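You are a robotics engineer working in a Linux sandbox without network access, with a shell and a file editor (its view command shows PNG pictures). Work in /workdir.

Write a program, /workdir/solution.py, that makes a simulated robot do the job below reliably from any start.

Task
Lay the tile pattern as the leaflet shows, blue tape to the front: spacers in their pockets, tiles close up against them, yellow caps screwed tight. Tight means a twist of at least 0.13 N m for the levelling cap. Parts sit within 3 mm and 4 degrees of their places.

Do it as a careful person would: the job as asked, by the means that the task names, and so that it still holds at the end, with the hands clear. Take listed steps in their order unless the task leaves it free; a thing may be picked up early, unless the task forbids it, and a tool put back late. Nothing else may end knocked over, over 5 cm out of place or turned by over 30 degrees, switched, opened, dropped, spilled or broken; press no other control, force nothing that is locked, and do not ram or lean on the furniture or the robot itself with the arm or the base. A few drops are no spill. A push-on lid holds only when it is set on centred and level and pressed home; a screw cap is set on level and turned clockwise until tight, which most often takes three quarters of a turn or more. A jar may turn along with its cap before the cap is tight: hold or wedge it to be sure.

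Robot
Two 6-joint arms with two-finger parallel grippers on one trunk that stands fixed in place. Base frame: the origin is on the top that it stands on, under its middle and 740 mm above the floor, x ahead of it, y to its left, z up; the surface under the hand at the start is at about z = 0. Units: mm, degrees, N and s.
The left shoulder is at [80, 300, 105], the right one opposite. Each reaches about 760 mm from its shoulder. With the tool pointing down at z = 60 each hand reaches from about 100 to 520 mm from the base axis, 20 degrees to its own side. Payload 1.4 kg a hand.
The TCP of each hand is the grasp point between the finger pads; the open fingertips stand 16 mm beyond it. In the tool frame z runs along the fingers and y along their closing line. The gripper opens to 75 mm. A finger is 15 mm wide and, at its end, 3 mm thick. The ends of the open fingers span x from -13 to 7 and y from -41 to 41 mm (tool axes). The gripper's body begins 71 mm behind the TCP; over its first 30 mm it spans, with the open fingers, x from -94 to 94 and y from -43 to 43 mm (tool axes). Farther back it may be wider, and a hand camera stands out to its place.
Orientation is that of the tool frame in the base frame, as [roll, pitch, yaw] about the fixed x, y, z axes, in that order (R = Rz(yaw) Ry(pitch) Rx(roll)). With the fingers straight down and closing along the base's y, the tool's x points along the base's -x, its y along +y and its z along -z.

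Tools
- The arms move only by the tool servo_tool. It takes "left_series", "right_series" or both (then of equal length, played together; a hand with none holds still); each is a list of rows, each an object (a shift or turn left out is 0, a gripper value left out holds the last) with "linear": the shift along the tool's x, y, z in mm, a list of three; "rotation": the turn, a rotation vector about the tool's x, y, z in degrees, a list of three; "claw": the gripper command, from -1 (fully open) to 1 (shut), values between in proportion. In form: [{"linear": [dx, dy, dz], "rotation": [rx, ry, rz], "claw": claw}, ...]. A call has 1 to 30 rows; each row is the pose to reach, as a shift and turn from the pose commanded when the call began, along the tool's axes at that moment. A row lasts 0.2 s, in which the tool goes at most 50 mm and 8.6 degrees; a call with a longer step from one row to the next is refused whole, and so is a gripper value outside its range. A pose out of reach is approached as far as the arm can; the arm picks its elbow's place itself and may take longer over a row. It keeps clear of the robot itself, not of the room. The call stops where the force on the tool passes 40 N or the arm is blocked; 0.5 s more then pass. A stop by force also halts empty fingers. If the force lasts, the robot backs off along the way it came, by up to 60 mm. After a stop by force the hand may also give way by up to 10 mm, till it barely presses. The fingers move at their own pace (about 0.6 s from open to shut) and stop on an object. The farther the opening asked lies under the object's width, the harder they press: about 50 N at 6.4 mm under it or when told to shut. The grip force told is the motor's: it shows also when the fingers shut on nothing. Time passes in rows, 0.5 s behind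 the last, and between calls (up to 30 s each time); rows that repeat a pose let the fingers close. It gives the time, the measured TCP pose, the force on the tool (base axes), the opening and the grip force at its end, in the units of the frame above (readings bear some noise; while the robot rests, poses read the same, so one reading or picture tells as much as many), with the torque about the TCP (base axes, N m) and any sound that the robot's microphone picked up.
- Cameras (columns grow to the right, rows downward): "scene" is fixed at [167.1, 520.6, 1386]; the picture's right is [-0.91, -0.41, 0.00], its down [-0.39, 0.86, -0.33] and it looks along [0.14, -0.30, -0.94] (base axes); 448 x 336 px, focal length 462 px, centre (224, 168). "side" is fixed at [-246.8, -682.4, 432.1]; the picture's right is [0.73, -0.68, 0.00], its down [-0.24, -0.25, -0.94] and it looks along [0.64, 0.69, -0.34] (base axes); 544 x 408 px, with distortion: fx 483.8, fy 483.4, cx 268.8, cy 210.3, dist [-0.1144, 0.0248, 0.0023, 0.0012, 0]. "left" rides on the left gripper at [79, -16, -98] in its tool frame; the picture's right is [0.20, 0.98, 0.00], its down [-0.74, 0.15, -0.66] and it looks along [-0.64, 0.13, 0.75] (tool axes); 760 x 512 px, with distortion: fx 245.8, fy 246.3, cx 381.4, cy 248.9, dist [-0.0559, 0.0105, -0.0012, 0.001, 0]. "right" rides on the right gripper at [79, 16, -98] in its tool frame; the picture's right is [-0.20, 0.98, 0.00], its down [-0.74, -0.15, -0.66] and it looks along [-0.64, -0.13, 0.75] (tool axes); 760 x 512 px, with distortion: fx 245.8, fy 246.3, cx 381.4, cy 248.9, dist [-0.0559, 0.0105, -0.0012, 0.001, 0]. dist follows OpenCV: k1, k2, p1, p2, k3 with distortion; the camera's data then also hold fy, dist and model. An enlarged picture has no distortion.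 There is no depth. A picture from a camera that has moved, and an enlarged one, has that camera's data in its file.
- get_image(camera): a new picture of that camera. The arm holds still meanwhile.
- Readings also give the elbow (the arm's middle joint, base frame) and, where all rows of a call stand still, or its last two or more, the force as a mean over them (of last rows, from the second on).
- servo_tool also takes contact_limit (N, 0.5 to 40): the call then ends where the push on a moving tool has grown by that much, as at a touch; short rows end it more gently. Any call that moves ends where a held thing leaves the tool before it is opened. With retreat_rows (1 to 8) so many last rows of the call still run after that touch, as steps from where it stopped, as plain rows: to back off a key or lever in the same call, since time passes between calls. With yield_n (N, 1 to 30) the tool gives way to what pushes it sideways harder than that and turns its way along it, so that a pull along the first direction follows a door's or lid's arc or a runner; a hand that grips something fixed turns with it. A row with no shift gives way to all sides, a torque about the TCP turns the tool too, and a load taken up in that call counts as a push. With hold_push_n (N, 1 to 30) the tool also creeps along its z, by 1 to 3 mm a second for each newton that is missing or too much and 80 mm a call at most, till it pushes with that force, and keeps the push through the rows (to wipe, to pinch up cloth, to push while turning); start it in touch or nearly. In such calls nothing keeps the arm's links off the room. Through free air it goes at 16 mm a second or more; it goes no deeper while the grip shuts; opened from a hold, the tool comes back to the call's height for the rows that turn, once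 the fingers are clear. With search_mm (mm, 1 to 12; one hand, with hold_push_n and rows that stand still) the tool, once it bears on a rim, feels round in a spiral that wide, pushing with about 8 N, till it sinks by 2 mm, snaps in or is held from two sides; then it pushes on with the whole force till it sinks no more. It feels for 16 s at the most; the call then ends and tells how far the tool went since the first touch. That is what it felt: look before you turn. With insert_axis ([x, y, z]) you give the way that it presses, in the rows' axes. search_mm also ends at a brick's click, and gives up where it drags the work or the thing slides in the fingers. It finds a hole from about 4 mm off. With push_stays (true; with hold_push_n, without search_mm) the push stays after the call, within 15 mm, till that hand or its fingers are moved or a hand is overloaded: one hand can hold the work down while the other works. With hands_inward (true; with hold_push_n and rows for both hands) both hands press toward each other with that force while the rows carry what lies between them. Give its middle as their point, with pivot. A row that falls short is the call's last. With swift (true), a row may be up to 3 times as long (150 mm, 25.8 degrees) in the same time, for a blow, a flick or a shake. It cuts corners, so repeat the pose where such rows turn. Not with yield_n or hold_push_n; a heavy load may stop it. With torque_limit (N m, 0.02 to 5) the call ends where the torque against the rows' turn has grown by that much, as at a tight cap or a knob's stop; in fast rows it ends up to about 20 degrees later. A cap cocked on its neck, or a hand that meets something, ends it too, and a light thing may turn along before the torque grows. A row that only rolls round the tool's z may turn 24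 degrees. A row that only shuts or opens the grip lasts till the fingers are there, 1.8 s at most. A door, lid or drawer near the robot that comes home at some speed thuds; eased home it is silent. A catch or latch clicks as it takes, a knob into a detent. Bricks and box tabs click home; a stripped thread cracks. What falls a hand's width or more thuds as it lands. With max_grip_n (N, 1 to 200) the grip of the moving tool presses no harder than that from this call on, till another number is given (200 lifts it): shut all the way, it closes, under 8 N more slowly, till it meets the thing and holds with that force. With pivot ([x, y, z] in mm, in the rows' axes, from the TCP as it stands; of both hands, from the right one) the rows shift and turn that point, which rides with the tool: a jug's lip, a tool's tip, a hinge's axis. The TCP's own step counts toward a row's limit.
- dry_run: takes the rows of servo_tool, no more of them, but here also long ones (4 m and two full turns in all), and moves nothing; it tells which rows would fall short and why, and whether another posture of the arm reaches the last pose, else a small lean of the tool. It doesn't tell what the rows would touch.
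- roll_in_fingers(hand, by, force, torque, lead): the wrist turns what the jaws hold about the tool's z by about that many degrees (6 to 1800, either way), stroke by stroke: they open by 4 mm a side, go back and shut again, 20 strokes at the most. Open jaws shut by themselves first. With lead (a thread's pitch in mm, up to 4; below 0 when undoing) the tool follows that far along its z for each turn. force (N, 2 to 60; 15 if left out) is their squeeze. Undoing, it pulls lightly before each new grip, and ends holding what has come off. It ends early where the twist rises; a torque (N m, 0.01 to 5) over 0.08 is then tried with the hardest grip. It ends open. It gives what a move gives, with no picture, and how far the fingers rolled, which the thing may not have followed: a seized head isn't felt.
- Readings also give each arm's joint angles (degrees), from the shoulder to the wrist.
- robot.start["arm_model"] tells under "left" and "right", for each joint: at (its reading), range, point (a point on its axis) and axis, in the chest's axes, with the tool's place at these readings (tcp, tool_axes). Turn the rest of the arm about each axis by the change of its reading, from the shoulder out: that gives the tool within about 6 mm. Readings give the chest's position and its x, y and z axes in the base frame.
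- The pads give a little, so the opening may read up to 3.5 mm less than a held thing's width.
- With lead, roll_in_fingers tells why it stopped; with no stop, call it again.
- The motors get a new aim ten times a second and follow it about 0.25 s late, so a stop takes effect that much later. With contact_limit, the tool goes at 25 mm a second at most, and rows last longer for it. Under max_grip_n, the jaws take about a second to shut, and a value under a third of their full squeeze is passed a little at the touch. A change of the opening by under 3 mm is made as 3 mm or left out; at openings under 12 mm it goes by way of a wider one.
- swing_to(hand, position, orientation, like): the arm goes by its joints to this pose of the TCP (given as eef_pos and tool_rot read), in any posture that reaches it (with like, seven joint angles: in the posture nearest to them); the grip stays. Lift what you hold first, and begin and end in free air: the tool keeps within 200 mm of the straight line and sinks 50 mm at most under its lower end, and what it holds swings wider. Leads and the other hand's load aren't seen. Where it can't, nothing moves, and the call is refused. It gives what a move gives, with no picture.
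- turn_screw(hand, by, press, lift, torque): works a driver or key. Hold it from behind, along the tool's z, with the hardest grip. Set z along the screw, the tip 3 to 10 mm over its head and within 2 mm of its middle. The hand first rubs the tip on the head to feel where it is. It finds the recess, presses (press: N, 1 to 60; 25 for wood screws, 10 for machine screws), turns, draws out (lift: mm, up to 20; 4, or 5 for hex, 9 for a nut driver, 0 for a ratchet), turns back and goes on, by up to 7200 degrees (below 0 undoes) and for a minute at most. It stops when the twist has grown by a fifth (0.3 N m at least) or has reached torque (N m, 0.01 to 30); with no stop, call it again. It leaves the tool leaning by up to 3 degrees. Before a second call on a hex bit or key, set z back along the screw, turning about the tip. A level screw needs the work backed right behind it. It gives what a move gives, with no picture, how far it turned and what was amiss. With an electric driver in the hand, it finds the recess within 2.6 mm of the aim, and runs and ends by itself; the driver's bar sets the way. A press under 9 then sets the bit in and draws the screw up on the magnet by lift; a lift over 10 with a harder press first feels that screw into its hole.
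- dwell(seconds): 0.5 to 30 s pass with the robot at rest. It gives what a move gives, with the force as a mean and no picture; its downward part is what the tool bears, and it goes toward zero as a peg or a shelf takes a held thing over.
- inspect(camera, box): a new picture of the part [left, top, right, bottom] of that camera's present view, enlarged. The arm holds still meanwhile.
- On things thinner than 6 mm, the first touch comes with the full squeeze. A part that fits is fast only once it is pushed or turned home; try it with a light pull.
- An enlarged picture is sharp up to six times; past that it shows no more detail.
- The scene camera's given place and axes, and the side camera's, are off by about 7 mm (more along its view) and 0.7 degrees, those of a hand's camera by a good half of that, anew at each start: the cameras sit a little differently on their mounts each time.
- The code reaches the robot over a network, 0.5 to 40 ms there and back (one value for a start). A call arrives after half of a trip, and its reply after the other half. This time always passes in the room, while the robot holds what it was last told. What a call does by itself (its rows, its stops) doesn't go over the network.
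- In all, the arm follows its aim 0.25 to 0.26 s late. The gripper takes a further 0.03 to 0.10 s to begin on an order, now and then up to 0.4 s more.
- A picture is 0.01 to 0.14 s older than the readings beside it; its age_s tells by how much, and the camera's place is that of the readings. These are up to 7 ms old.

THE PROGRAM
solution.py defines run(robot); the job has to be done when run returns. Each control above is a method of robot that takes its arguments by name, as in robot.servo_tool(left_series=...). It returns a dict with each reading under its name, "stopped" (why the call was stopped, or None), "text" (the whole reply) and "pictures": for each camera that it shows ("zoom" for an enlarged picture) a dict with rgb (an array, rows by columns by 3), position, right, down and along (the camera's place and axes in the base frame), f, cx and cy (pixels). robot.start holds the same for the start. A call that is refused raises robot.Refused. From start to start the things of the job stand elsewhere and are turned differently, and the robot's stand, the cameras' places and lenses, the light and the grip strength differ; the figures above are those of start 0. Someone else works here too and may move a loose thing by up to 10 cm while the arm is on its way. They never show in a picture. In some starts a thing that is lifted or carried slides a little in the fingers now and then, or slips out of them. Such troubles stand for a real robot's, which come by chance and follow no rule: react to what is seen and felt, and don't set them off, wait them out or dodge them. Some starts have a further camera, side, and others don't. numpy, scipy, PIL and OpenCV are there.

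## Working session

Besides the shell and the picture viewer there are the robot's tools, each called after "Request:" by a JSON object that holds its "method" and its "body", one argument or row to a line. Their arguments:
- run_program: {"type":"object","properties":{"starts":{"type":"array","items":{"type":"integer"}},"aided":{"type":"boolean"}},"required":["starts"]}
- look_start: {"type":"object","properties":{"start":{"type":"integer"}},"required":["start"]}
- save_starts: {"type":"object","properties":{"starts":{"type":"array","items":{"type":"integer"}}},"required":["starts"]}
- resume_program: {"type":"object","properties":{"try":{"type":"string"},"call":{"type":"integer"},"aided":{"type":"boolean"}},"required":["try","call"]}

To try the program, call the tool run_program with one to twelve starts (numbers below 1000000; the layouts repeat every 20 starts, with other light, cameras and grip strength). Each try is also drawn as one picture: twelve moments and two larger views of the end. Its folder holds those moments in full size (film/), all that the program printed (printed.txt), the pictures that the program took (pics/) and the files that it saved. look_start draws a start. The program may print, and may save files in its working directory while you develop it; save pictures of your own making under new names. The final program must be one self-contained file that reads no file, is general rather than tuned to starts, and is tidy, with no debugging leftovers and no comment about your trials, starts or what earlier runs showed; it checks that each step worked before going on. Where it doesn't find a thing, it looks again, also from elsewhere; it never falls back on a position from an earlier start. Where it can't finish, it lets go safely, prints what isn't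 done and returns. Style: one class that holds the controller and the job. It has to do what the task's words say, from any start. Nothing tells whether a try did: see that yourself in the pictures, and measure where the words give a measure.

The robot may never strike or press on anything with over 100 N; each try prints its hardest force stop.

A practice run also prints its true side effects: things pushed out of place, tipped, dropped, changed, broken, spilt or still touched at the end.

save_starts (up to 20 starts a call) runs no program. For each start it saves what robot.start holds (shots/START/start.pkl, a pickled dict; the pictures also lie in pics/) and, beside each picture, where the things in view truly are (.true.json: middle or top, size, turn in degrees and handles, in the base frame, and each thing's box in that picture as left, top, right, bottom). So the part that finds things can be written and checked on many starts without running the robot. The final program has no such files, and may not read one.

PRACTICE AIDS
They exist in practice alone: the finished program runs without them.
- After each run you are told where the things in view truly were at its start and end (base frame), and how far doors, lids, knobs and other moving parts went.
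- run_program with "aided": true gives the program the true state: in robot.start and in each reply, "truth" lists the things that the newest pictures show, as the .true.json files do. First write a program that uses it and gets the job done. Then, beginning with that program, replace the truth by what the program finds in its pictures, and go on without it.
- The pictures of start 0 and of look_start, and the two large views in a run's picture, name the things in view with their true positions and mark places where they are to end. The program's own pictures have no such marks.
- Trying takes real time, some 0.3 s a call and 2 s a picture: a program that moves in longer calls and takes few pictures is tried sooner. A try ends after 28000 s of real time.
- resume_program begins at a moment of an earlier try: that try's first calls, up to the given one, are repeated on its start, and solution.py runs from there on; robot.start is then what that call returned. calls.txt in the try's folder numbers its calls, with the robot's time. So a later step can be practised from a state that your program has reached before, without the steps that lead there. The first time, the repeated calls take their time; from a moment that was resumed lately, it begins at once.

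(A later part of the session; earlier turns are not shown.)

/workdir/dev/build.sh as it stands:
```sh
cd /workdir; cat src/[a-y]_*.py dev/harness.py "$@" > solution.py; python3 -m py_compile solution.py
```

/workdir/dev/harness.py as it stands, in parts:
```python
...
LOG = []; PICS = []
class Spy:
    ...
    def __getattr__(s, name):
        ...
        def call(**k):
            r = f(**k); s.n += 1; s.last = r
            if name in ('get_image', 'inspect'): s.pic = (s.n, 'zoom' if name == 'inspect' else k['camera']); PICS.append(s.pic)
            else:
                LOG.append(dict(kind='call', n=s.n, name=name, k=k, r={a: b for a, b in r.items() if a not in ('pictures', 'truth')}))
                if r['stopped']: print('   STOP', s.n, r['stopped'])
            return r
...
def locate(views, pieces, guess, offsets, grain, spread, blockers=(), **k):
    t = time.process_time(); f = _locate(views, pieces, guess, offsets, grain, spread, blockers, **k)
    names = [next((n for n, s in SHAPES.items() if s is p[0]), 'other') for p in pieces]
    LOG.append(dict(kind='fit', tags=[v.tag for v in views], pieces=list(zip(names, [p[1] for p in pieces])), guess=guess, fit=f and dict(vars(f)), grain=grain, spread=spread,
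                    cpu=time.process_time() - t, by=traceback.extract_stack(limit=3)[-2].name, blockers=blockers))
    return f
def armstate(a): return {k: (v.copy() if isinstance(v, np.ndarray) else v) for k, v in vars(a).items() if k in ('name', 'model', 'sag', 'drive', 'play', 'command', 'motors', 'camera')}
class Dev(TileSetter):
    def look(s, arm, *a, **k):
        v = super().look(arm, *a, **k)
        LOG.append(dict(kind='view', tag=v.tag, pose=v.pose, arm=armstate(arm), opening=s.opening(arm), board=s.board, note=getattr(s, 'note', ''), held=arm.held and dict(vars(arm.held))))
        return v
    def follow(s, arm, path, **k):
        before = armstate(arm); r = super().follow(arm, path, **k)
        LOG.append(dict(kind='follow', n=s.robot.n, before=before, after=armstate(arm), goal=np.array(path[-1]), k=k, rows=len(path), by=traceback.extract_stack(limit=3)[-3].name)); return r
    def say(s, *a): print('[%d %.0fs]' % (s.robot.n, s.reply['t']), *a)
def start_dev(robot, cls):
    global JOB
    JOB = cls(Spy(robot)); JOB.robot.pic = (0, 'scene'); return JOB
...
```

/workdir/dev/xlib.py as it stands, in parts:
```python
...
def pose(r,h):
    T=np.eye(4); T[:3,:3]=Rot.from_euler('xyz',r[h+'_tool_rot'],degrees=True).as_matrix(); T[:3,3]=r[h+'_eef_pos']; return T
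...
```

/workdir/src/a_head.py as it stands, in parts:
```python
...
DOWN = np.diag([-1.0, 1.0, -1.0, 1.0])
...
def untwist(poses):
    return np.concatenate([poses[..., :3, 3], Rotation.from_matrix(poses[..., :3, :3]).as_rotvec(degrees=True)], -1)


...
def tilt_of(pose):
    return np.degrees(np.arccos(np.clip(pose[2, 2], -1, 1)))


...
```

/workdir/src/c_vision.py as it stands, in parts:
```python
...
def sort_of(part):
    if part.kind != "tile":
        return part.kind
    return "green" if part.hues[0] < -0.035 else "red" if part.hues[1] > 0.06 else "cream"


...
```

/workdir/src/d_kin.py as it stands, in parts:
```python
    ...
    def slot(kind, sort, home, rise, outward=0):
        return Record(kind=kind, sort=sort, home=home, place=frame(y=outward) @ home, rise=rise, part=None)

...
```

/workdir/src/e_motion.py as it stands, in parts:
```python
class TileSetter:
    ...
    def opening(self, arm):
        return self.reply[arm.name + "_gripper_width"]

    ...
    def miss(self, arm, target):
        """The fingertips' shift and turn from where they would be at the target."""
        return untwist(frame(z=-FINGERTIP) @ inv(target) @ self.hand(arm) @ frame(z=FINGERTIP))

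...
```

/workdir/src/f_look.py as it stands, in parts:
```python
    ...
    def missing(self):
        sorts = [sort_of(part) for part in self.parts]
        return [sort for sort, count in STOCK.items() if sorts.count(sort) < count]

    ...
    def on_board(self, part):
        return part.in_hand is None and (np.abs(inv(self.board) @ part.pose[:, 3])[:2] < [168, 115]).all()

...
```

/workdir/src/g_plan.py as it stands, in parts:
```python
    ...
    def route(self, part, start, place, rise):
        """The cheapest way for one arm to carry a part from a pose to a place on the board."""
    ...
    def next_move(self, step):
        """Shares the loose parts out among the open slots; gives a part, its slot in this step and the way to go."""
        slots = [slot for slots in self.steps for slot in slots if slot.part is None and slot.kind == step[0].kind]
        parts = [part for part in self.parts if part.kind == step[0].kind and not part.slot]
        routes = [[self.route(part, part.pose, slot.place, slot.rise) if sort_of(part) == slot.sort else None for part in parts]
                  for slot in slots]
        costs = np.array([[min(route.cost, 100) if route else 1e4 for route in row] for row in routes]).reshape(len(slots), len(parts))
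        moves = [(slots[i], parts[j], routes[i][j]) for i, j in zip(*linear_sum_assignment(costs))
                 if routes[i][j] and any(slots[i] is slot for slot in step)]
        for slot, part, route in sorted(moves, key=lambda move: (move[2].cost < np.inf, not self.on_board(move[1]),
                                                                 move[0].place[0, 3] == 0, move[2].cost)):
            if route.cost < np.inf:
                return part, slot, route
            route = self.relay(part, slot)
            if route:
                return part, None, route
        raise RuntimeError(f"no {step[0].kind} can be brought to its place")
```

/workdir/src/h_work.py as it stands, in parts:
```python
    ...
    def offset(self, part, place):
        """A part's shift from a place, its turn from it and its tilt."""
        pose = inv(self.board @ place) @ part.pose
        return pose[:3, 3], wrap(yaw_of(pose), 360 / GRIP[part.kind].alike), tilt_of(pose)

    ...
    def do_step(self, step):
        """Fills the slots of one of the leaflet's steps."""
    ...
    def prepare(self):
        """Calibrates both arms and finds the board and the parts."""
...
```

```bash
cd /workdir; python3 - <<'EOF'
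s=open('src/g_plan.py').read()
s=s.replace('''        moves = [(slots[i], parts[j]''','''        costs -= 200 * np.outer([any(slot is one for one in step) for slot in slots], [self.on_board(part) for part in parts])
        moves = [(slots[i], parts[j]''')
open('src/g_plan.py','w').write(s)
s=open('dev/harness.py').read()
a=s.index('class Dev(TileSetter)'); b=s.index('def start_dev')
s=s[:a]+'''import copy, base64
def f1(v): return ' '.join('%.1f' % x for x in np.ravel(v))
def snapshot(j):
    d = {k: v for k, v in vars(j).items() if k not in ('robot', 'reply')}
    for a in j.arms.values(): a.lens.image = None; a.lens.maps = {}
    return pickle.dumps(d)
SNAPS = {}
class Dev(TileSetter):
    def snap(s): SNAPS[s.robot.n] = snapshot(s)
    def look(s, arm, *a, **k):
        v = super().look(arm, *a, **k)
        LOG.append(dict(kind='view', tag=v.tag, pose=v.pose, arm=armstate(arm), opening=s.opening(arm), board=s.board, note=getattr(s, 'note', ''), held=arm.held and dict(kind=arm.held.kind, in_hand=arm.held.in_hand)))
        return v
    def follow(s, arm, path, **k):
        before = armstate(arm)
        try: super().follow(arm, path, **k)
        finally: LOG.append(dict(kind='follow', n=s.robot.n, before=before, after=armstate(arm), goal=np.array(path[-1]), k=k, rows=len(path), by=traceback.extract_stack(limit=3)[-3].name))
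    def say(s, *a): print('[%d %.0fs]' % (s.robot.n, s.reply['t']), *a)
    def note_(s, *a): LOG.append(dict(kind='note', n=s.robot.n, t=s.reply['t'], text=' '.join(str(x) for x in a)))
    def aim(s, arm, target, within, **k):
        n = s.robot.n; super().aim(arm, target, within, **k); s.note_('  aim x%d' % (s.robot.n - n), f1(s.miss(arm, target)))
    def wiggle(s, arm, target):
        a = s.miss(arm, target); super().wiggle(arm, target); s.note_('  wiggle', f1(a), '->', f1(s.miss(arm, target)))
    def take(s, arm, part, grip):
        before = part.pose; super().take(arm, part, grip); s.note_('  took; seen off', f1(untwist(inv(before) @ part.pose)), 'width %.1f' % s.opening(arm))
    def sight_both(s, arm, place):
        p = arm.held; a, b = p.in_hand, s.board; r = super().sight_both(arm, place); q = [e['fit']['quality'] for e in LOG if e['kind'] == 'fit' and e['fit']][-2:]
        s.note_('  sight q %.2f %.2f' % tuple(q), 'inhand', f1(untwist(inv(a) @ p.in_hand)), '| board', f1(untwist(inv(b) @ s.board)), '| off', f1(untwist(inv(s.board @ place) @ p.pose)), '| F', f1(s.reply[arm.name + '_ft_force'])); return r
    def check(s, arm, part):
        super().check(arm, part); q = [e['fit']['quality'] for e in LOG if e['kind'] == 'fit' and e['fit']][-2:]
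        s.note_('  check q %.2f %.2f' % tuple(q), f1(untwist(inv(s.board) @ part.pose)))
    def bring(s, part, slot, route):
        s.note_('bring', sort_of(part), f1(part.pose[:2, 3]), route.arm.name, 'cost %.0f' % route.cost, 'lean %.0f' % tilt_of(route.grip @ DOWN), 'to', f1(route.place[:3, 3]), '' if slot else 'RELAY')
        super().bring(part, slot, route)
        if slot: s.note_('  done', *[f1(x) for x in s.offset(part, slot.home)])
    def next_move(s, step): s.snap(); return super().next_move(step)
    def survey(s, arm, spot, turn=0):
        super().survey(arm, spot, turn); s.note_('survey', arm.name, f1(spot), turn, len(s.parts), 'missing', s.missing())
    def recover(s):
        import sys
        s.say('SETBACK', sys.exc_info()[1]); s.note_('SETBACK', sys.exc_info()[1]); super().recover()
'''+'''def start_dev(robot, cls, snap=None, n=0):
    global JOB
    if snap:
        JOB = cls.__new__(cls); vars(JOB).update(pickle.loads(base64.b64decode(snap))); JOB.robot = Spy(robot); JOB.robot.n = n; JOB.reply = robot.start
    else: JOB = cls(Spy(robot))
    JOB.robot.pic = (0, 'scene'); return JOB
def save_log():
    pickle.dump(dict(log=LOG, pics=PICS, start={k: v for k, v in JOB.robot.start.items() if k != 'pictures'}, board=JOB.board, snaps=SNAPS,
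                     arms={h: {k: v for k, v in vars(a).items() if k != 'lens'} for h, a in JOB.arms.items()}, parts=JOB.parts), open('log.pkl', 'wb'))
    open('notes.txt', 'w').write(''.join('[%d %.0fs] %s\\n' % (e['n'], e['t'], e['text']) for e in LOG if e['kind'] == 'note'))
'''
s=s.replace("cpu=time.process_time() - t, by=traceback.extract_stack(limit=3)[-2].name, blockers=blockers))","cpu=time.process_time() - t, by=traceback.extract_stack(limit=3)[-2].name, blockers=[b.astype(np.float32) for b in blockers]))")
s=s.replace("if name in ('get_image', 'inspect'): s.pic","if name in ('get_image', 'inspect'): s.pic")
open('dev/harness.py','w').write(s)
EOF
cat > dev/e7.py <<'EOF'
def run(robot):
    j=start_dev(robot,Dev)
    try:
        j.prepare(); j.say('prepared', j.missing())
        for step in j.steps[:2]:
            j.do_step(step); j.say('step done')
        j.snap()
    except Exception: traceback.print_exc(file=__import__('sys').stdout)
    finally: save_log()
EOF
sh dev/build.sh dev/e7.py; python3 dev/plan.py 0 9
```

```text
9 [320. -60.] -89 sR2 sR0 sR0 sR0 | rL4* rR2 gL2 cL8 | gL10 cR12 rL24 | rL10 cR12 gR10 | kR0 kR0 kR0 kR0 | 5s
```

Request:
{"method": "run_program", "body": {
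  "starts": [5,9,3,11]
}}

```text
start 5: the program ran to its end; ended at 125 s after 69 calls; force stops 0; side effects: tl spacer0 is still touched; picture: runs/012_start5/film.png
truly, at the start (base frame, mm): backer board middle [370.0, 40.0, 23.0], turned -90.0 degrees; glazed tile middle [370.0, 425.0, 23.0], turned -90.0 degrees; glazed tile middle [265.0, 295.0, 23.0], turned -90.0 degrees; glazed tile middle [370.0, -215.0, 23.0], turned -90.0 degrees; glazed tile middle [475.0, 295.0, 23.0], turned -90.0 degrees; glazed tile middle [475.0, -215.0, 23.0], turned -90.0 degrees; glazed tile middle [265.0, 425.0, 23.0], turned -90.0 degrees; glazed tile middle [265.0, -215.0, 23.0], turned -90.0 degrees; glazed tile middle [370.0, 295.0, 23.0], turned -90.0 degrees; glazed tile middle [475.0, 425.0, 23.0], turned -90.0 degrees; levelling spacer middle [250.0, -310.0, 32.0], turned -90.0 degrees; levelling spacer middle [330.0, -310.0, 32.0], turned -90.0 degrees; levelling spacer middle [410.0, -310.0, 32.0], turned -90.0 degrees; levelling spacer middle [490.0, -310.0, 32.0], turned -90.0 degrees; levelling cap middle [235.0, -391.0, 24.0], turned -148.0 degrees; levelling cap middle [330.0, -372.0, 24.0], turned -90.0 degrees
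truly, at the end (base frame, mm): backer board middle [370.0, 40.0, 23.0], turned -90.0 degrees; glazed tile middle [370.0, 425.0, 23.0], turned -90.0 degrees; glazed tile middle [265.0, 295.0, 23.0], turned -90.0 degrees; glazed tile middle [370.0, -215.0, 23.0], turned -90.0 degrees; glazed tile middle [475.0, 295.0, 23.0], turned -90.0 degrees; glazed tile middle [475.0, -215.0, 23.0], turned -90.0 degrees; glazed tile middle [265.0, 425.0, 23.0], turned -90.0 degrees; glazed tile middle [265.0, -215.0, 23.0], turned -90.0 degrees; glazed tile middle [370.0, 295.0, 23.0], turned -90.0 degrees; glazed tile middle [475.0, 425.0, 23.0], turned -90.0 degrees; levelling spacer middle [339.0, -11.0, 57.0], turned 180.0 degrees; levelling spacer middle [330.0, -310.0, 32.0], turned -90.0 degrees; levelling spacer middle [410.0, -310.0, 32.0], turned -90.0 degrees; levelling spacer middle [490.0, -310.0, 32.0], turned -90.0 degrees; levelling cap middle [235.0, -391.0, 24.0], turned -148.0 degrees; levelling cap middle [330.0, -372.0, 24.0], turned -90.0 degrees
[59 105s] prepared ['spacer']
Traceback (most recent call last):
  File "solution.py", line 1360, in run
    j.do_step(step); j.say('step done')
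    ~~~~~~~~~^^^^^^
  File "solution.py", line 1259, in do_step
    self.bring(*self.next_move(step))
    ~~~~~~~~~~^^^^^^^^^^^^^^^^^^^^^^^
  File "solution.py", line 1337, in bring
    super().bring(part, slot, route)
    ~~~~~~~~~~~~~^^^^^^^^^^^^^^^^^^^
  File "solution.py", line 1228, in bring
    self.set_down(route.arm, route.place, route.rise)
    ~~~~~~~~~~~~~^^^^^^^^^^^^^^^^^^^^^^^^^^^^^^^^^^^^
  File "solution.py", line 1159, in set_down
    goal = self.sight_both(arm, place)
  File "solution.py", line 1330, in sight_both
    p = arm.held; a, b = p.in_hand, s.board; r = super().sight_both(arm, place); q = [e['fit']['quality'] for e in LOG if e['kind'] == 'fit' and e['fit']][-2:]
                                                 ~~~~~~~~~~~~~~~~~~^^^^^^^^^^^^
  File "solution.py", line 1144, in sight_both
    self.sight_board(views)
    ~~~~~~~~~~~~~~~~^^^^^^^
  File "solution.py", line 997, in sight_board
    fit = locate(views, pieces, self.board, offsets, grain, [reach, reach, 4, 1, 1, reach / 4], self.blockers(*shown), 2, 0.7)
TypeError: locate() takes from 6 to 7 positional arguments but 9 were given

start 9: the program ran to its end; ended at 134 s after 69 calls; force stops 0; side effects: tl spacer2 is still touched; picture: runs/012_start9/film.png
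truly, at the start (base frame, mm): backer board middle [320.0, -60.0, 23.0], turned -90.0 degrees; glazed tile middle [320.0, 325.0, 23.0], turned -90.0 degrees; glazed tile middle [215.0, 195.0, 23.0], turned -90.0 degrees; glazed tile middle [320.0, -315.0, 23.0], turned -90.0 degrees; glazed tile middle [425.0, 195.0, 23.0], turned -90.0 degrees; glazed tile middle [425.0, -315.0, 23.0], turned -90.0 degrees; glazed tile middle [215.0, 325.0, 23.0], turned -90.0 degrees; glazed tile middle [215.0, -315.0, 23.0], turned -90.0 degrees; glazed tile middle [320.0, 195.0, 23.0], turned -90.0 degrees; glazed tile middle [425.0, 325.0, 23.0], turned -90.0 degrees; levelling spacer middle [200.0, -410.0, 32.0], turned -90.0 degrees; levelling spacer middle [280.0, -410.0, 32.0], turned -90.0 degrees; levelling spacer middle [360.0, -410.0, 32.0], turned -90.0 degrees; levelling spacer middle [440.0, -410.0, 32.0], turned -90.0 degrees; levelling cap middle [200.0, -472.0, 24.0], turned -90.0 degrees; levelling cap middle [261.0, -468.0, 24.0], turned 85.0 degrees
truly, at the end (base frame, mm): backer board middle [320.0, -60.0, 23.0], turned -90.0 degrees; glazed tile middle [320.0, 325.0, 23.0], turned -90.0 degrees; glazed tile middle [215.0, 195.0, 23.0], turned -90.0 degrees; glazed tile middle [320.0, -315.0, 23.0], turned -90.0 degrees; glazed tile middle [425.0, 195.0, 23.0], turned -90.0 degrees; glazed tile middle [425.0, -315.0, 23.0], turned -90.0 degrees; glazed tile middle [215.0, 325.0, 23.0], turned -90.0 degrees; glazed tile middle [215.0, -315.0, 23.0], turned -90.0 degrees; glazed tile middle [320.0, 195.0, 23.0], turned -90.0 degrees; glazed tile middle [425.0, 325.0, 23.0], turned -90.0 degrees; levelling spacer middle [200.0, -410.0, 32.0], turned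 -90.0 degrees; levelling spacer middle [280.0, -410.0, 32.0], turned -90.0 degrees; levelling spacer middle [292.0, -7.0, 53.0], turned 180.0 degrees; levelling spacer middle [440.0, -410.0, 32.0], turned -90.0 degrees; levelling cap middle [200.0, -472.0, 24.0], turned -90.0 degrees; levelling cap middle [261.0, -468.0, 24.0], turned 85.0 degrees
[54 105s] prepared ['red']
Traceback (most recent call last):
  File "solution.py", line 1360, in run
    j.do_step(step); j.say('step done')
    ~~~~~~~~~^^^^^^
  File "solution.py", line 1259, in do_step
    self.bring(*self.next_move(step))
    ~~~~~~~~~~^^^^^^^^^^^^^^^^^^^^^^^
  File "solution.py", line 1337, in bring
    super().bring(part, slot, route)
    ~~~~~~~~~~~~~^^^^^^^^^^^^^^^^^^^
  File "solution.py", line 1228, in bring
    self.set_down(route.arm, route.place, route.rise)
    ~~~~~~~~~~~~~^^^^^^^^^^^^^^^^^^^^^^^^^^^^^^^^^^^^
  File "solution.py", line 1159, in set_down
    goal = self.sight_both(arm, place)
  File "solution.py", line 1330, in sight_both
    p = arm.held; a, b = p.in_hand, s.board; r = super().sight_both(arm, place); q = [e['fit']['quality'] for e in LOG if e['kind'] == 'fit' and e['fit']][-2:]
                                                 ~~~~~~~~~~~~~~~~~~^^^^^^^^^^^^
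  File "solution.py", line 1144, in sight_both
    self.sight_board(views)
    ~~~~~~~~~~~~~~~~^^^^^^^
  File "solution.py", line 997, in sight_board
    fit = locate(views, pieces, self.board, offsets, grain, [reach, reach, 4, 1, 1, reach / 4], self.blockers(*shown), 2, 0.7)
TypeError: locate() takes from 6 to 7 positional arguments but 9 were given

start 3: the program ran to its end; ended at 133 s after 71 calls; force stops 0; side effects: tl spacer2 is still touched; picture: runs/012_start3/film.png
truly, at the start (base frame, mm): backer board middle [357.0, 119.0, 23.0], turned -89.0 degrees; glazed tile middle [352.0, 504.0, 23.0], turned -89.0 degrees; glazed tile middle [249.0, 373.0, 23.0], turned -89.0 degrees; glazed tile middle [359.0, -136.0, 23.0], turned -89.0 degrees; glazed tile middle [459.0, 375.0, 23.0], turned -89.0 degrees; glazed tile middle [464.0, -135.0, 23.0], turned -89.0 degrees; glazed tile middle [247.0, 503.0, 23.0], turned -89.0 degrees; glazed tile middle [254.0, -137.0, 23.0], turned -89.0 degrees; glazed tile middle [354.0, 374.0, 23.0], turned -89.0 degrees; glazed tile middle [457.0, 505.0, 23.0], turned -89.0 degrees; levelling spacer middle [240.0, -232.0, 32.0], turned -89.0 degrees; levelling spacer middle [330.0, -243.0, 32.0], turned 172.0 degrees; levelling spacer middle [400.0, -230.0, 32.0], turned -89.0 degrees; levelling spacer middle [493.0, -235.0, 32.0], turned -23.0 degrees; levelling cap middle [229.0, -306.0, 24.0], turned 138.0 degrees; levelling cap middle [321.0, -293.0, 24.0], turned -89.0 degrees
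truly, at the end (base frame, mm): backer board middle [357.0, 119.0, 23.0], turned -89.0 degrees; glazed tile middle [352.0, 504.0, 23.0], turned -89.0 degrees; glazed tile middle [249.0, 373.0, 23.0], turned -89.0 degrees; glazed tile middle [359.0, -136.0, 23.0], turned -89.0 degrees; glazed tile middle [459.0, 375.0, 23.0], turned -89.0 degrees; glazed tile middle [464.0, -135.0, 23.0], turned -89.0 degrees; glazed tile middle [247.0, 503.0, 23.0], turned -89.0 degrees; glazed tile middle [254.0, -137.0, 23.0], turned -89.0 degrees; glazed tile middle [354.0, 374.0, 23.0], turned -89.0 degrees; glazed tile middle [457.0, 505.0, 23.0], turned -89.0 degrees; levelling spacer middle [240.0, -232.0, 32.0], turned -89.0 degrees; levelling spacer middle [330.0, -243.0, 32.0], turned 172.0 degrees; levelling spacer middle [278.0, 6.0, 65.0], turned 179.0 degrees; levelling spacer middle [493.0, -235.0, 32.0], turned -23.0 degrees; levelling cap middle [229.0, -306.0, 24.0], turned 138.0 degrees; levelling cap middle [321.0, -293.0, 24.0], turned -89.0 degrees
[59 105s] prepared ['green']
Traceback (most recent call last):
  File "solution.py", line 1360, in run
    j.do_step(step); j.say('step done')
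    ~~~~~~~~~^^^^^^
  File "solution.py", line 1259, in do_step
    self.bring(*self.next_move(step))
    ~~~~~~~~~~^^^^^^^^^^^^^^^^^^^^^^^
  File "solution.py", line 1337, in bring
    super().bring(part, slot, route)
    ~~~~~~~~~~~~~^^^^^^^^^^^^^^^^^^^
  File "solution.py", line 1228, in bring
    self.set_down(route.arm, route.place, route.rise)
    ~~~~~~~~~~~~~^^^^^^^^^^^^^^^^^^^^^^^^^^^^^^^^^^^^
  File "solution.py", line 1159, in set_down
    goal = self.sight_both(arm, place)
  File "solution.py", line 1330, in sight_both
    p = arm.held; a, b = p.in_hand, s.board; r = super().sight_both(arm, place); q = [e['fit']['quality'] for e in LOG if e['kind'] == 'fit' and e['fit']][-2:]
                                                 ~~~~~~~~~~~~~~~~~~^^^^^^^^^^^^
  File "solution.py", line 1144, in sight_both
    self.sight_board(views)
    ~~~~~~~~~~~~~~~~^^^^^^^
  File "solution.py", line 997, in sight_board
    fit = locate(views, pieces, self.board, offsets, grain, [reach, reach, 4, 1, 1, reach / 4], self.blockers(*shown), 2, 0.7)
TypeError: locate() takes from 6 to 7 positional arguments but 9 were given

start 11: the program ran to its end; ended at 137 s after 72 calls; force stops 0; side effects: tl spacer2 is still touched; picture: runs/012_start11/film.png
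truly, at the start (base frame, mm): backer board middle [296.0, 46.0, 23.0], turned -6.0 degrees; glazed tile middle [320.0, 475.0, 23.0], turned -90.0 degrees; glazed tile middle [215.0, 345.0, 23.0], turned -90.0 degrees; glazed tile middle [320.0, -165.0, 23.0], turned -90.0 degrees; glazed tile middle [425.0, 345.0, 23.0], turned -90.0 degrees; glazed tile middle [425.0, -165.0, 23.0], turned -90.0 degrees; glazed tile middle [215.0, 475.0, 23.0], turned -90.0 degrees; glazed tile middle [215.0, -165.0, 23.0], turned -90.0 degrees; glazed tile middle [320.0, 345.0, 23.0], turned -90.0 degrees; glazed tile middle [425.0, 475.0, 23.0], turned -90.0 degrees; levelling spacer middle [200.0, -260.0, 32.0], turned -90.0 degrees; levelling spacer middle [287.0, -268.0, 32.0], turned 8.0 degrees; levelling spacer middle [377.0, -256.0, 32.0], turned -177.0 degrees; levelling spacer middle [440.0, -260.0, 32.0], turned -90.0 degrees; levelling cap middle [200.0, -322.0, 24.0], turned -90.0 degrees; levelling cap middle [280.0, -322.0, 24.0], turned -90.0 degrees
truly, at the end (base frame, mm): backer board middle [296.0, 46.0, 23.0], turned -6.0 degrees; glazed tile middle [320.0, 475.0, 23.0], turned -90.0 degrees; glazed tile middle [215.0, 345.0, 23.0], turned -90.0 degrees; glazed tile middle [320.0, -165.0, 23.0], turned -90.0 degrees; glazed tile middle [425.0, 345.0, 23.0], turned -90.0 degrees; glazed tile middle [425.0, -165.0, 23.0], turned -90.0 degrees; glazed tile middle [215.0, 475.0, 23.0], turned -90.0 degrees; glazed tile middle [215.0, -165.0, 23.0], turned -90.0 degrees; glazed tile middle [320.0, 345.0, 23.0], turned -90.0 degrees; glazed tile middle [425.0, 475.0, 23.0], turned -90.0 degrees; levelling spacer middle [200.0, -260.0, 32.0], turned -90.0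 degrees; levelling spacer middle [287.0, -268.0, 32.0], turned 8.0 degrees; levelling spacer middle [239.0, 25.0, 56.0], turned 174.0 degrees; levelling spacer middle [440.0, -260.0, 32.0], turned -90.0 degrees; levelling cap middle [200.0, -322.0, 24.0], turned -90.0 degrees; levelling cap middle [280.0, -322.0, 24.0], turned -90.0 degrees
[55 106s] prepared ['red']
Traceback (most recent call last):
  File "solution.py", line 1360, in run
    j.do_step(step); j.say('step done')
    ~~~~~~~~~^^^^^^
  File "solution.py", line 1259, in do_step
    self.bring(*self.next_move(step))
    ~~~~~~~~~~^^^^^^^^^^^^^^^^^^^^^^^
  File "solution.py", line 1337, in bring
    super().bring(part, slot, route)
    ~~~~~~~~~~~~~^^^^^^^^^^^^^^^^^^^
  File "solution.py", line 1228, in bring
    self.set_down(route.arm, route.place, route.rise)
    ~~~~~~~~~~~~~^^^^^^^^^^^^^^^^^^^^^^^^^^^^^^^^^^^^
  File "solution.py", line 1159, in set_down
    goal = self.sight_both(arm, place)
  File "solution.py", line 1330, in sight_both
    p = arm.held; a, b = p.in_hand, s.board; r = super().sight_both(arm, place); q = [e['fit']['quality'] for e in LOG if e['kind'] == 'fit' and e['fit']][-2:]
                                                 ~~~~~~~~~~~~~~~~~~^^^^^^^^^^^^
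  File "solution.py", line 1144, in sight_both
    self.sight_board(views)
    ~~~~~~~~~~~~~~~~^^^^^^^
  File "solution.py", line 997, in sight_board
    fit = locate(views, pieces, self.board, offsets, grain, [reach, reach, 4, 1, 1, reach / 4], self.blockers(*shown), 2, 0.7)
TypeError: locate() takes from 6 to 7 positional arguments but 9 were given
```

```bash
cd /workdir && ls . src dev runs | head -150 && wc -l src/* && cat dev/build.sh dev/harness.py dev/e7.py
```

```text
.:
__pycache__
dev
pics
runs
shots
solution.py
src
start0
tmp

dev:
an2.py
build.sh
e1.py
e2.py
e3.py
e4.py
e5.py
e6.py
e7.py
harness.py
kfit.py
kfit2.py
lib.py
mont.py
plan.py
sh1.py
sv.py
sv2.py
t.py
v1.py
vlib.py
xlib.py

runs:
002_start12
003_start1
004_start0
005_start0
005_start22
006_start0
006_start14
006_start2
006_start5
006_start6
006_start7
007_start0
008_start1
008_start11
008_start13
008_start15
008_start3
008_start5
008_start7
008_start9
009_start5
010_start5
011_start5
012_start11
012_start3
012_start5
012_start9

src:
a_head.py
b_shapes.py
c_vision.py
d_kin.py
e_motion.py
f_look.py
g_plan.py
h_work.py
  117 src/a_head.py
  144 src/b_shapes.py
  293 src/c_vision.py
  148 src/d_kin.py
  135 src/e_motion.py
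  192 src/f_look.py
   84 src/g_plan.py
  161 src/h_work.py
 1274 total
cd /workdir; cat src/[a-y]_*.py dev/harness.py "$@" > solution.py; python3 -m py_compile solution.py


# ---- development harness (not part of the final program)
import pickle, time, traceback
np.set_printoptions(precision=2, suppress=True, linewidth=200)
LOG = []; PICS = []
class Spy:
    def __init__(s, robot): s._r = robot; s.start = robot.start; s.Refused = robot.Refused; s.n = 0; s.last = None
    def __getattr__(s, name):
        f = getattr(s._r, name)
        def call(**k):
            r = f(**k); s.n += 1; s.last = r
            if name in ('get_image', 'inspect'): s.pic = (s.n, 'zoom' if name == 'inspect' else k['camera']); PICS.append(s.pic)
            else:
                LOG.append(dict(kind='call', n=s.n, name=name, k=k, r={a: b for a, b in r.items() if a not in ('pictures', 'truth')}))
                if r['stopped']: print('   STOP', s.n, r['stopped'])
            return r
        return call
JOB = None
_make_view, _locate, _refine = make_view, locate, refine
def make_view(picture, pose, solids=()):
    v = _make_view(picture, pose, solids); v.tag = getattr(JOB.robot, 'pic', None) if JOB else None; return v
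def locate(views, pieces, guess, offsets, grain, spread, blockers=(), **k):
    t = time.process_time(); f = _locate(views, pieces, guess, offsets, grain, spread, blockers, **k)
    names = [next((n for n, s in SHAPES.items() if s is p[0]), 'other') for p in pieces]
    LOG.append(dict(kind='fit', tags=[v.tag for v in views], pieces=list(zip(names, [p[1] for p in pieces])), guess=guess, fit=f and dict(vars(f)), grain=grain, spread=spread,
                    cpu=time.process_time() - t, by=traceback.extract_stack(limit=3)[-2].name, blockers=[b.astype(np.float32) for b in blockers]))
    return f
def armstate(a): return {k: (v.copy() if isinstance(v, np.ndarray) else v) for k, v in vars(a).items() if k in ('name', 'model', 'sag', 'drive', 'play', 'command', 'motors', 'camera')}
import copy, base64
def f1(v): return ' '.join('%.1f' % x for x in np.ravel(v))
def snapshot(j):
    d = {k: v for k, v in vars(j).items() if k not in ('robot', 'reply')}
    for a in j.arms.values(): a.lens.image = None; a.lens.maps = {}
    return pickle.dumps(d)
SNAPS = {}
class Dev(TileSetter):
    def snap(s): SNAPS[s.robot.n] = snapshot(s)
    def look(s, arm, *a, **k):
        v = super().look(arm, *a, **k)
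        LOG.append(dict(kind='view', tag=v.tag, pose=v.pose, arm=armstate(arm), opening=s.opening(arm), board=s.board, note=getattr(s, 'note', ''), held=arm.held and dict(kind=arm.held.kind, in_hand=arm.held.in_hand)))
        return v
    def follow(s, arm, path, **k):
        before = armstate(arm)
        try: super().follow(arm, path, **k)
        finally: LOG.append(dict(kind='follow', n=s.robot.n, before=before, after=armstate(arm), goal=np.array(path[-1]), k=k, rows=len(path), by=traceback.extract_stack(limit=3)[-3].name))
    def say(s, *a): print('[%d %.0fs]' % (s.robot.n, s.reply['t']), *a)
    def note_(s, *a): LOG.append(dict(kind='note', n=s.robot.n, t=s.reply['t'], text=' '.join(str(x) for x in a)))
    def aim(s, arm, target, within, **k):
        n = s.robot.n; super().aim(arm, target, within, **k); s.note_('  aim x%d' % (s.robot.n - n), f1(s.miss(arm, target)))
    def wiggle(s, arm, target):
        a = s.miss(arm, target); super().wiggle(arm, target); s.note_('  wiggle', f1(a), '->', f1(s.miss(arm, target)))
    def take(s, arm, part, grip):
        before = part.pose; super().take(arm, part, grip); s.note_('  took; seen off', f1(untwist(inv(before) @ part.pose)), 'width %.1f' % s.opening(arm))
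    def sight_both(s, arm, place):
        p = arm.held; a, b = p.in_hand, s.board; r = super().sight_both(arm, place); q = [e['fit']['quality'] for e in LOG if e['kind'] == 'fit' and e['fit']][-2:]
        s.note_('  sight q %.2f %.2f' % tuple(q), 'inhand', f1(untwist(inv(a) @ p.in_hand)), '| board', f1(untwist(inv(b) @ s.board)), '| off', f1(untwist(inv(s.board @ place) @ p.pose)), '| F', f1(s.reply[arm.name + '_ft_force'])); return r
    def check(s, arm, part):
        super().check(arm, part); q = [e['fit']['quality'] for e in LOG if e['kind'] == 'fit' and e['fit']][-2:]
        s.note_('  check q %.2f %.2f' % tuple(q), f1(untwist(inv(s.board) @ part.pose)))
    def bring(s, part, slot, route):
        s.note_('bring', sort_of(part), f1(part.pose[:2, 3]), route.arm.name, 'cost %.0f' % route.cost, 'lean %.0f' % tilt_of(route.grip @ DOWN), 'to', f1(route.place[:3, 3]), '' if slot else 'RELAY')
        super().bring(part, slot, route)
        if slot: s.note_('  done', *[f1(x) for x in s.offset(part, slot.home)])
    def next_move(s, step): s.snap(); return super().next_move(step)
    def survey(s, arm, spot, turn=0):
        super().survey(arm, spot, turn); s.note_('survey', arm.name, f1(spot), turn, len(s.parts), 'missing', s.missing())
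    def recover(s):
        import sys
        s.say('SETBACK', sys.exc_info()[1]); s.note_('SETBACK', sys.exc_info()[1]); super().recover()
def start_dev(robot, cls, snap=None, n=0):
    global JOB
    if snap:
        JOB = cls.__new__(cls); vars(JOB).update(pickle.loads(base64.b64decode(snap))); JOB.robot = Spy(robot); JOB.robot.n = n; JOB.reply = robot.start
    else: JOB = cls(Spy(robot))
    JOB.robot.pic = (0, 'scene'); return JOB
def save_log():
    pickle.dump(dict(log=LOG, pics=PICS, start={k: v for k, v in JOB.robot.start.items() if k != 'pictures'}, board=JOB.board, snaps=SNAPS,
                     arms={h: {k: v for k, v in vars(a).items() if k != 'lens'} for h, a in JOB.arms.items()}, parts=JOB.parts), open('log.pkl', 'wb'))
    open('notes.txt', 'w').write(''.join('[%d %.0fs] %s\n' % (e['n'], e['t'], e['text']) for e in LOG if e['kind'] == 'note'))
def run(robot):
    j=start_dev(robot,Dev)
    try:
        j.prepare(); j.say('prepared', j.missing())
        for step in j.steps[:2]:
            j.do_step(step); j.say('step done')
        j.snap()
    except Exception: traceback.print_exc(file=__import__('sys').stdout)
    finally: save_log()
```

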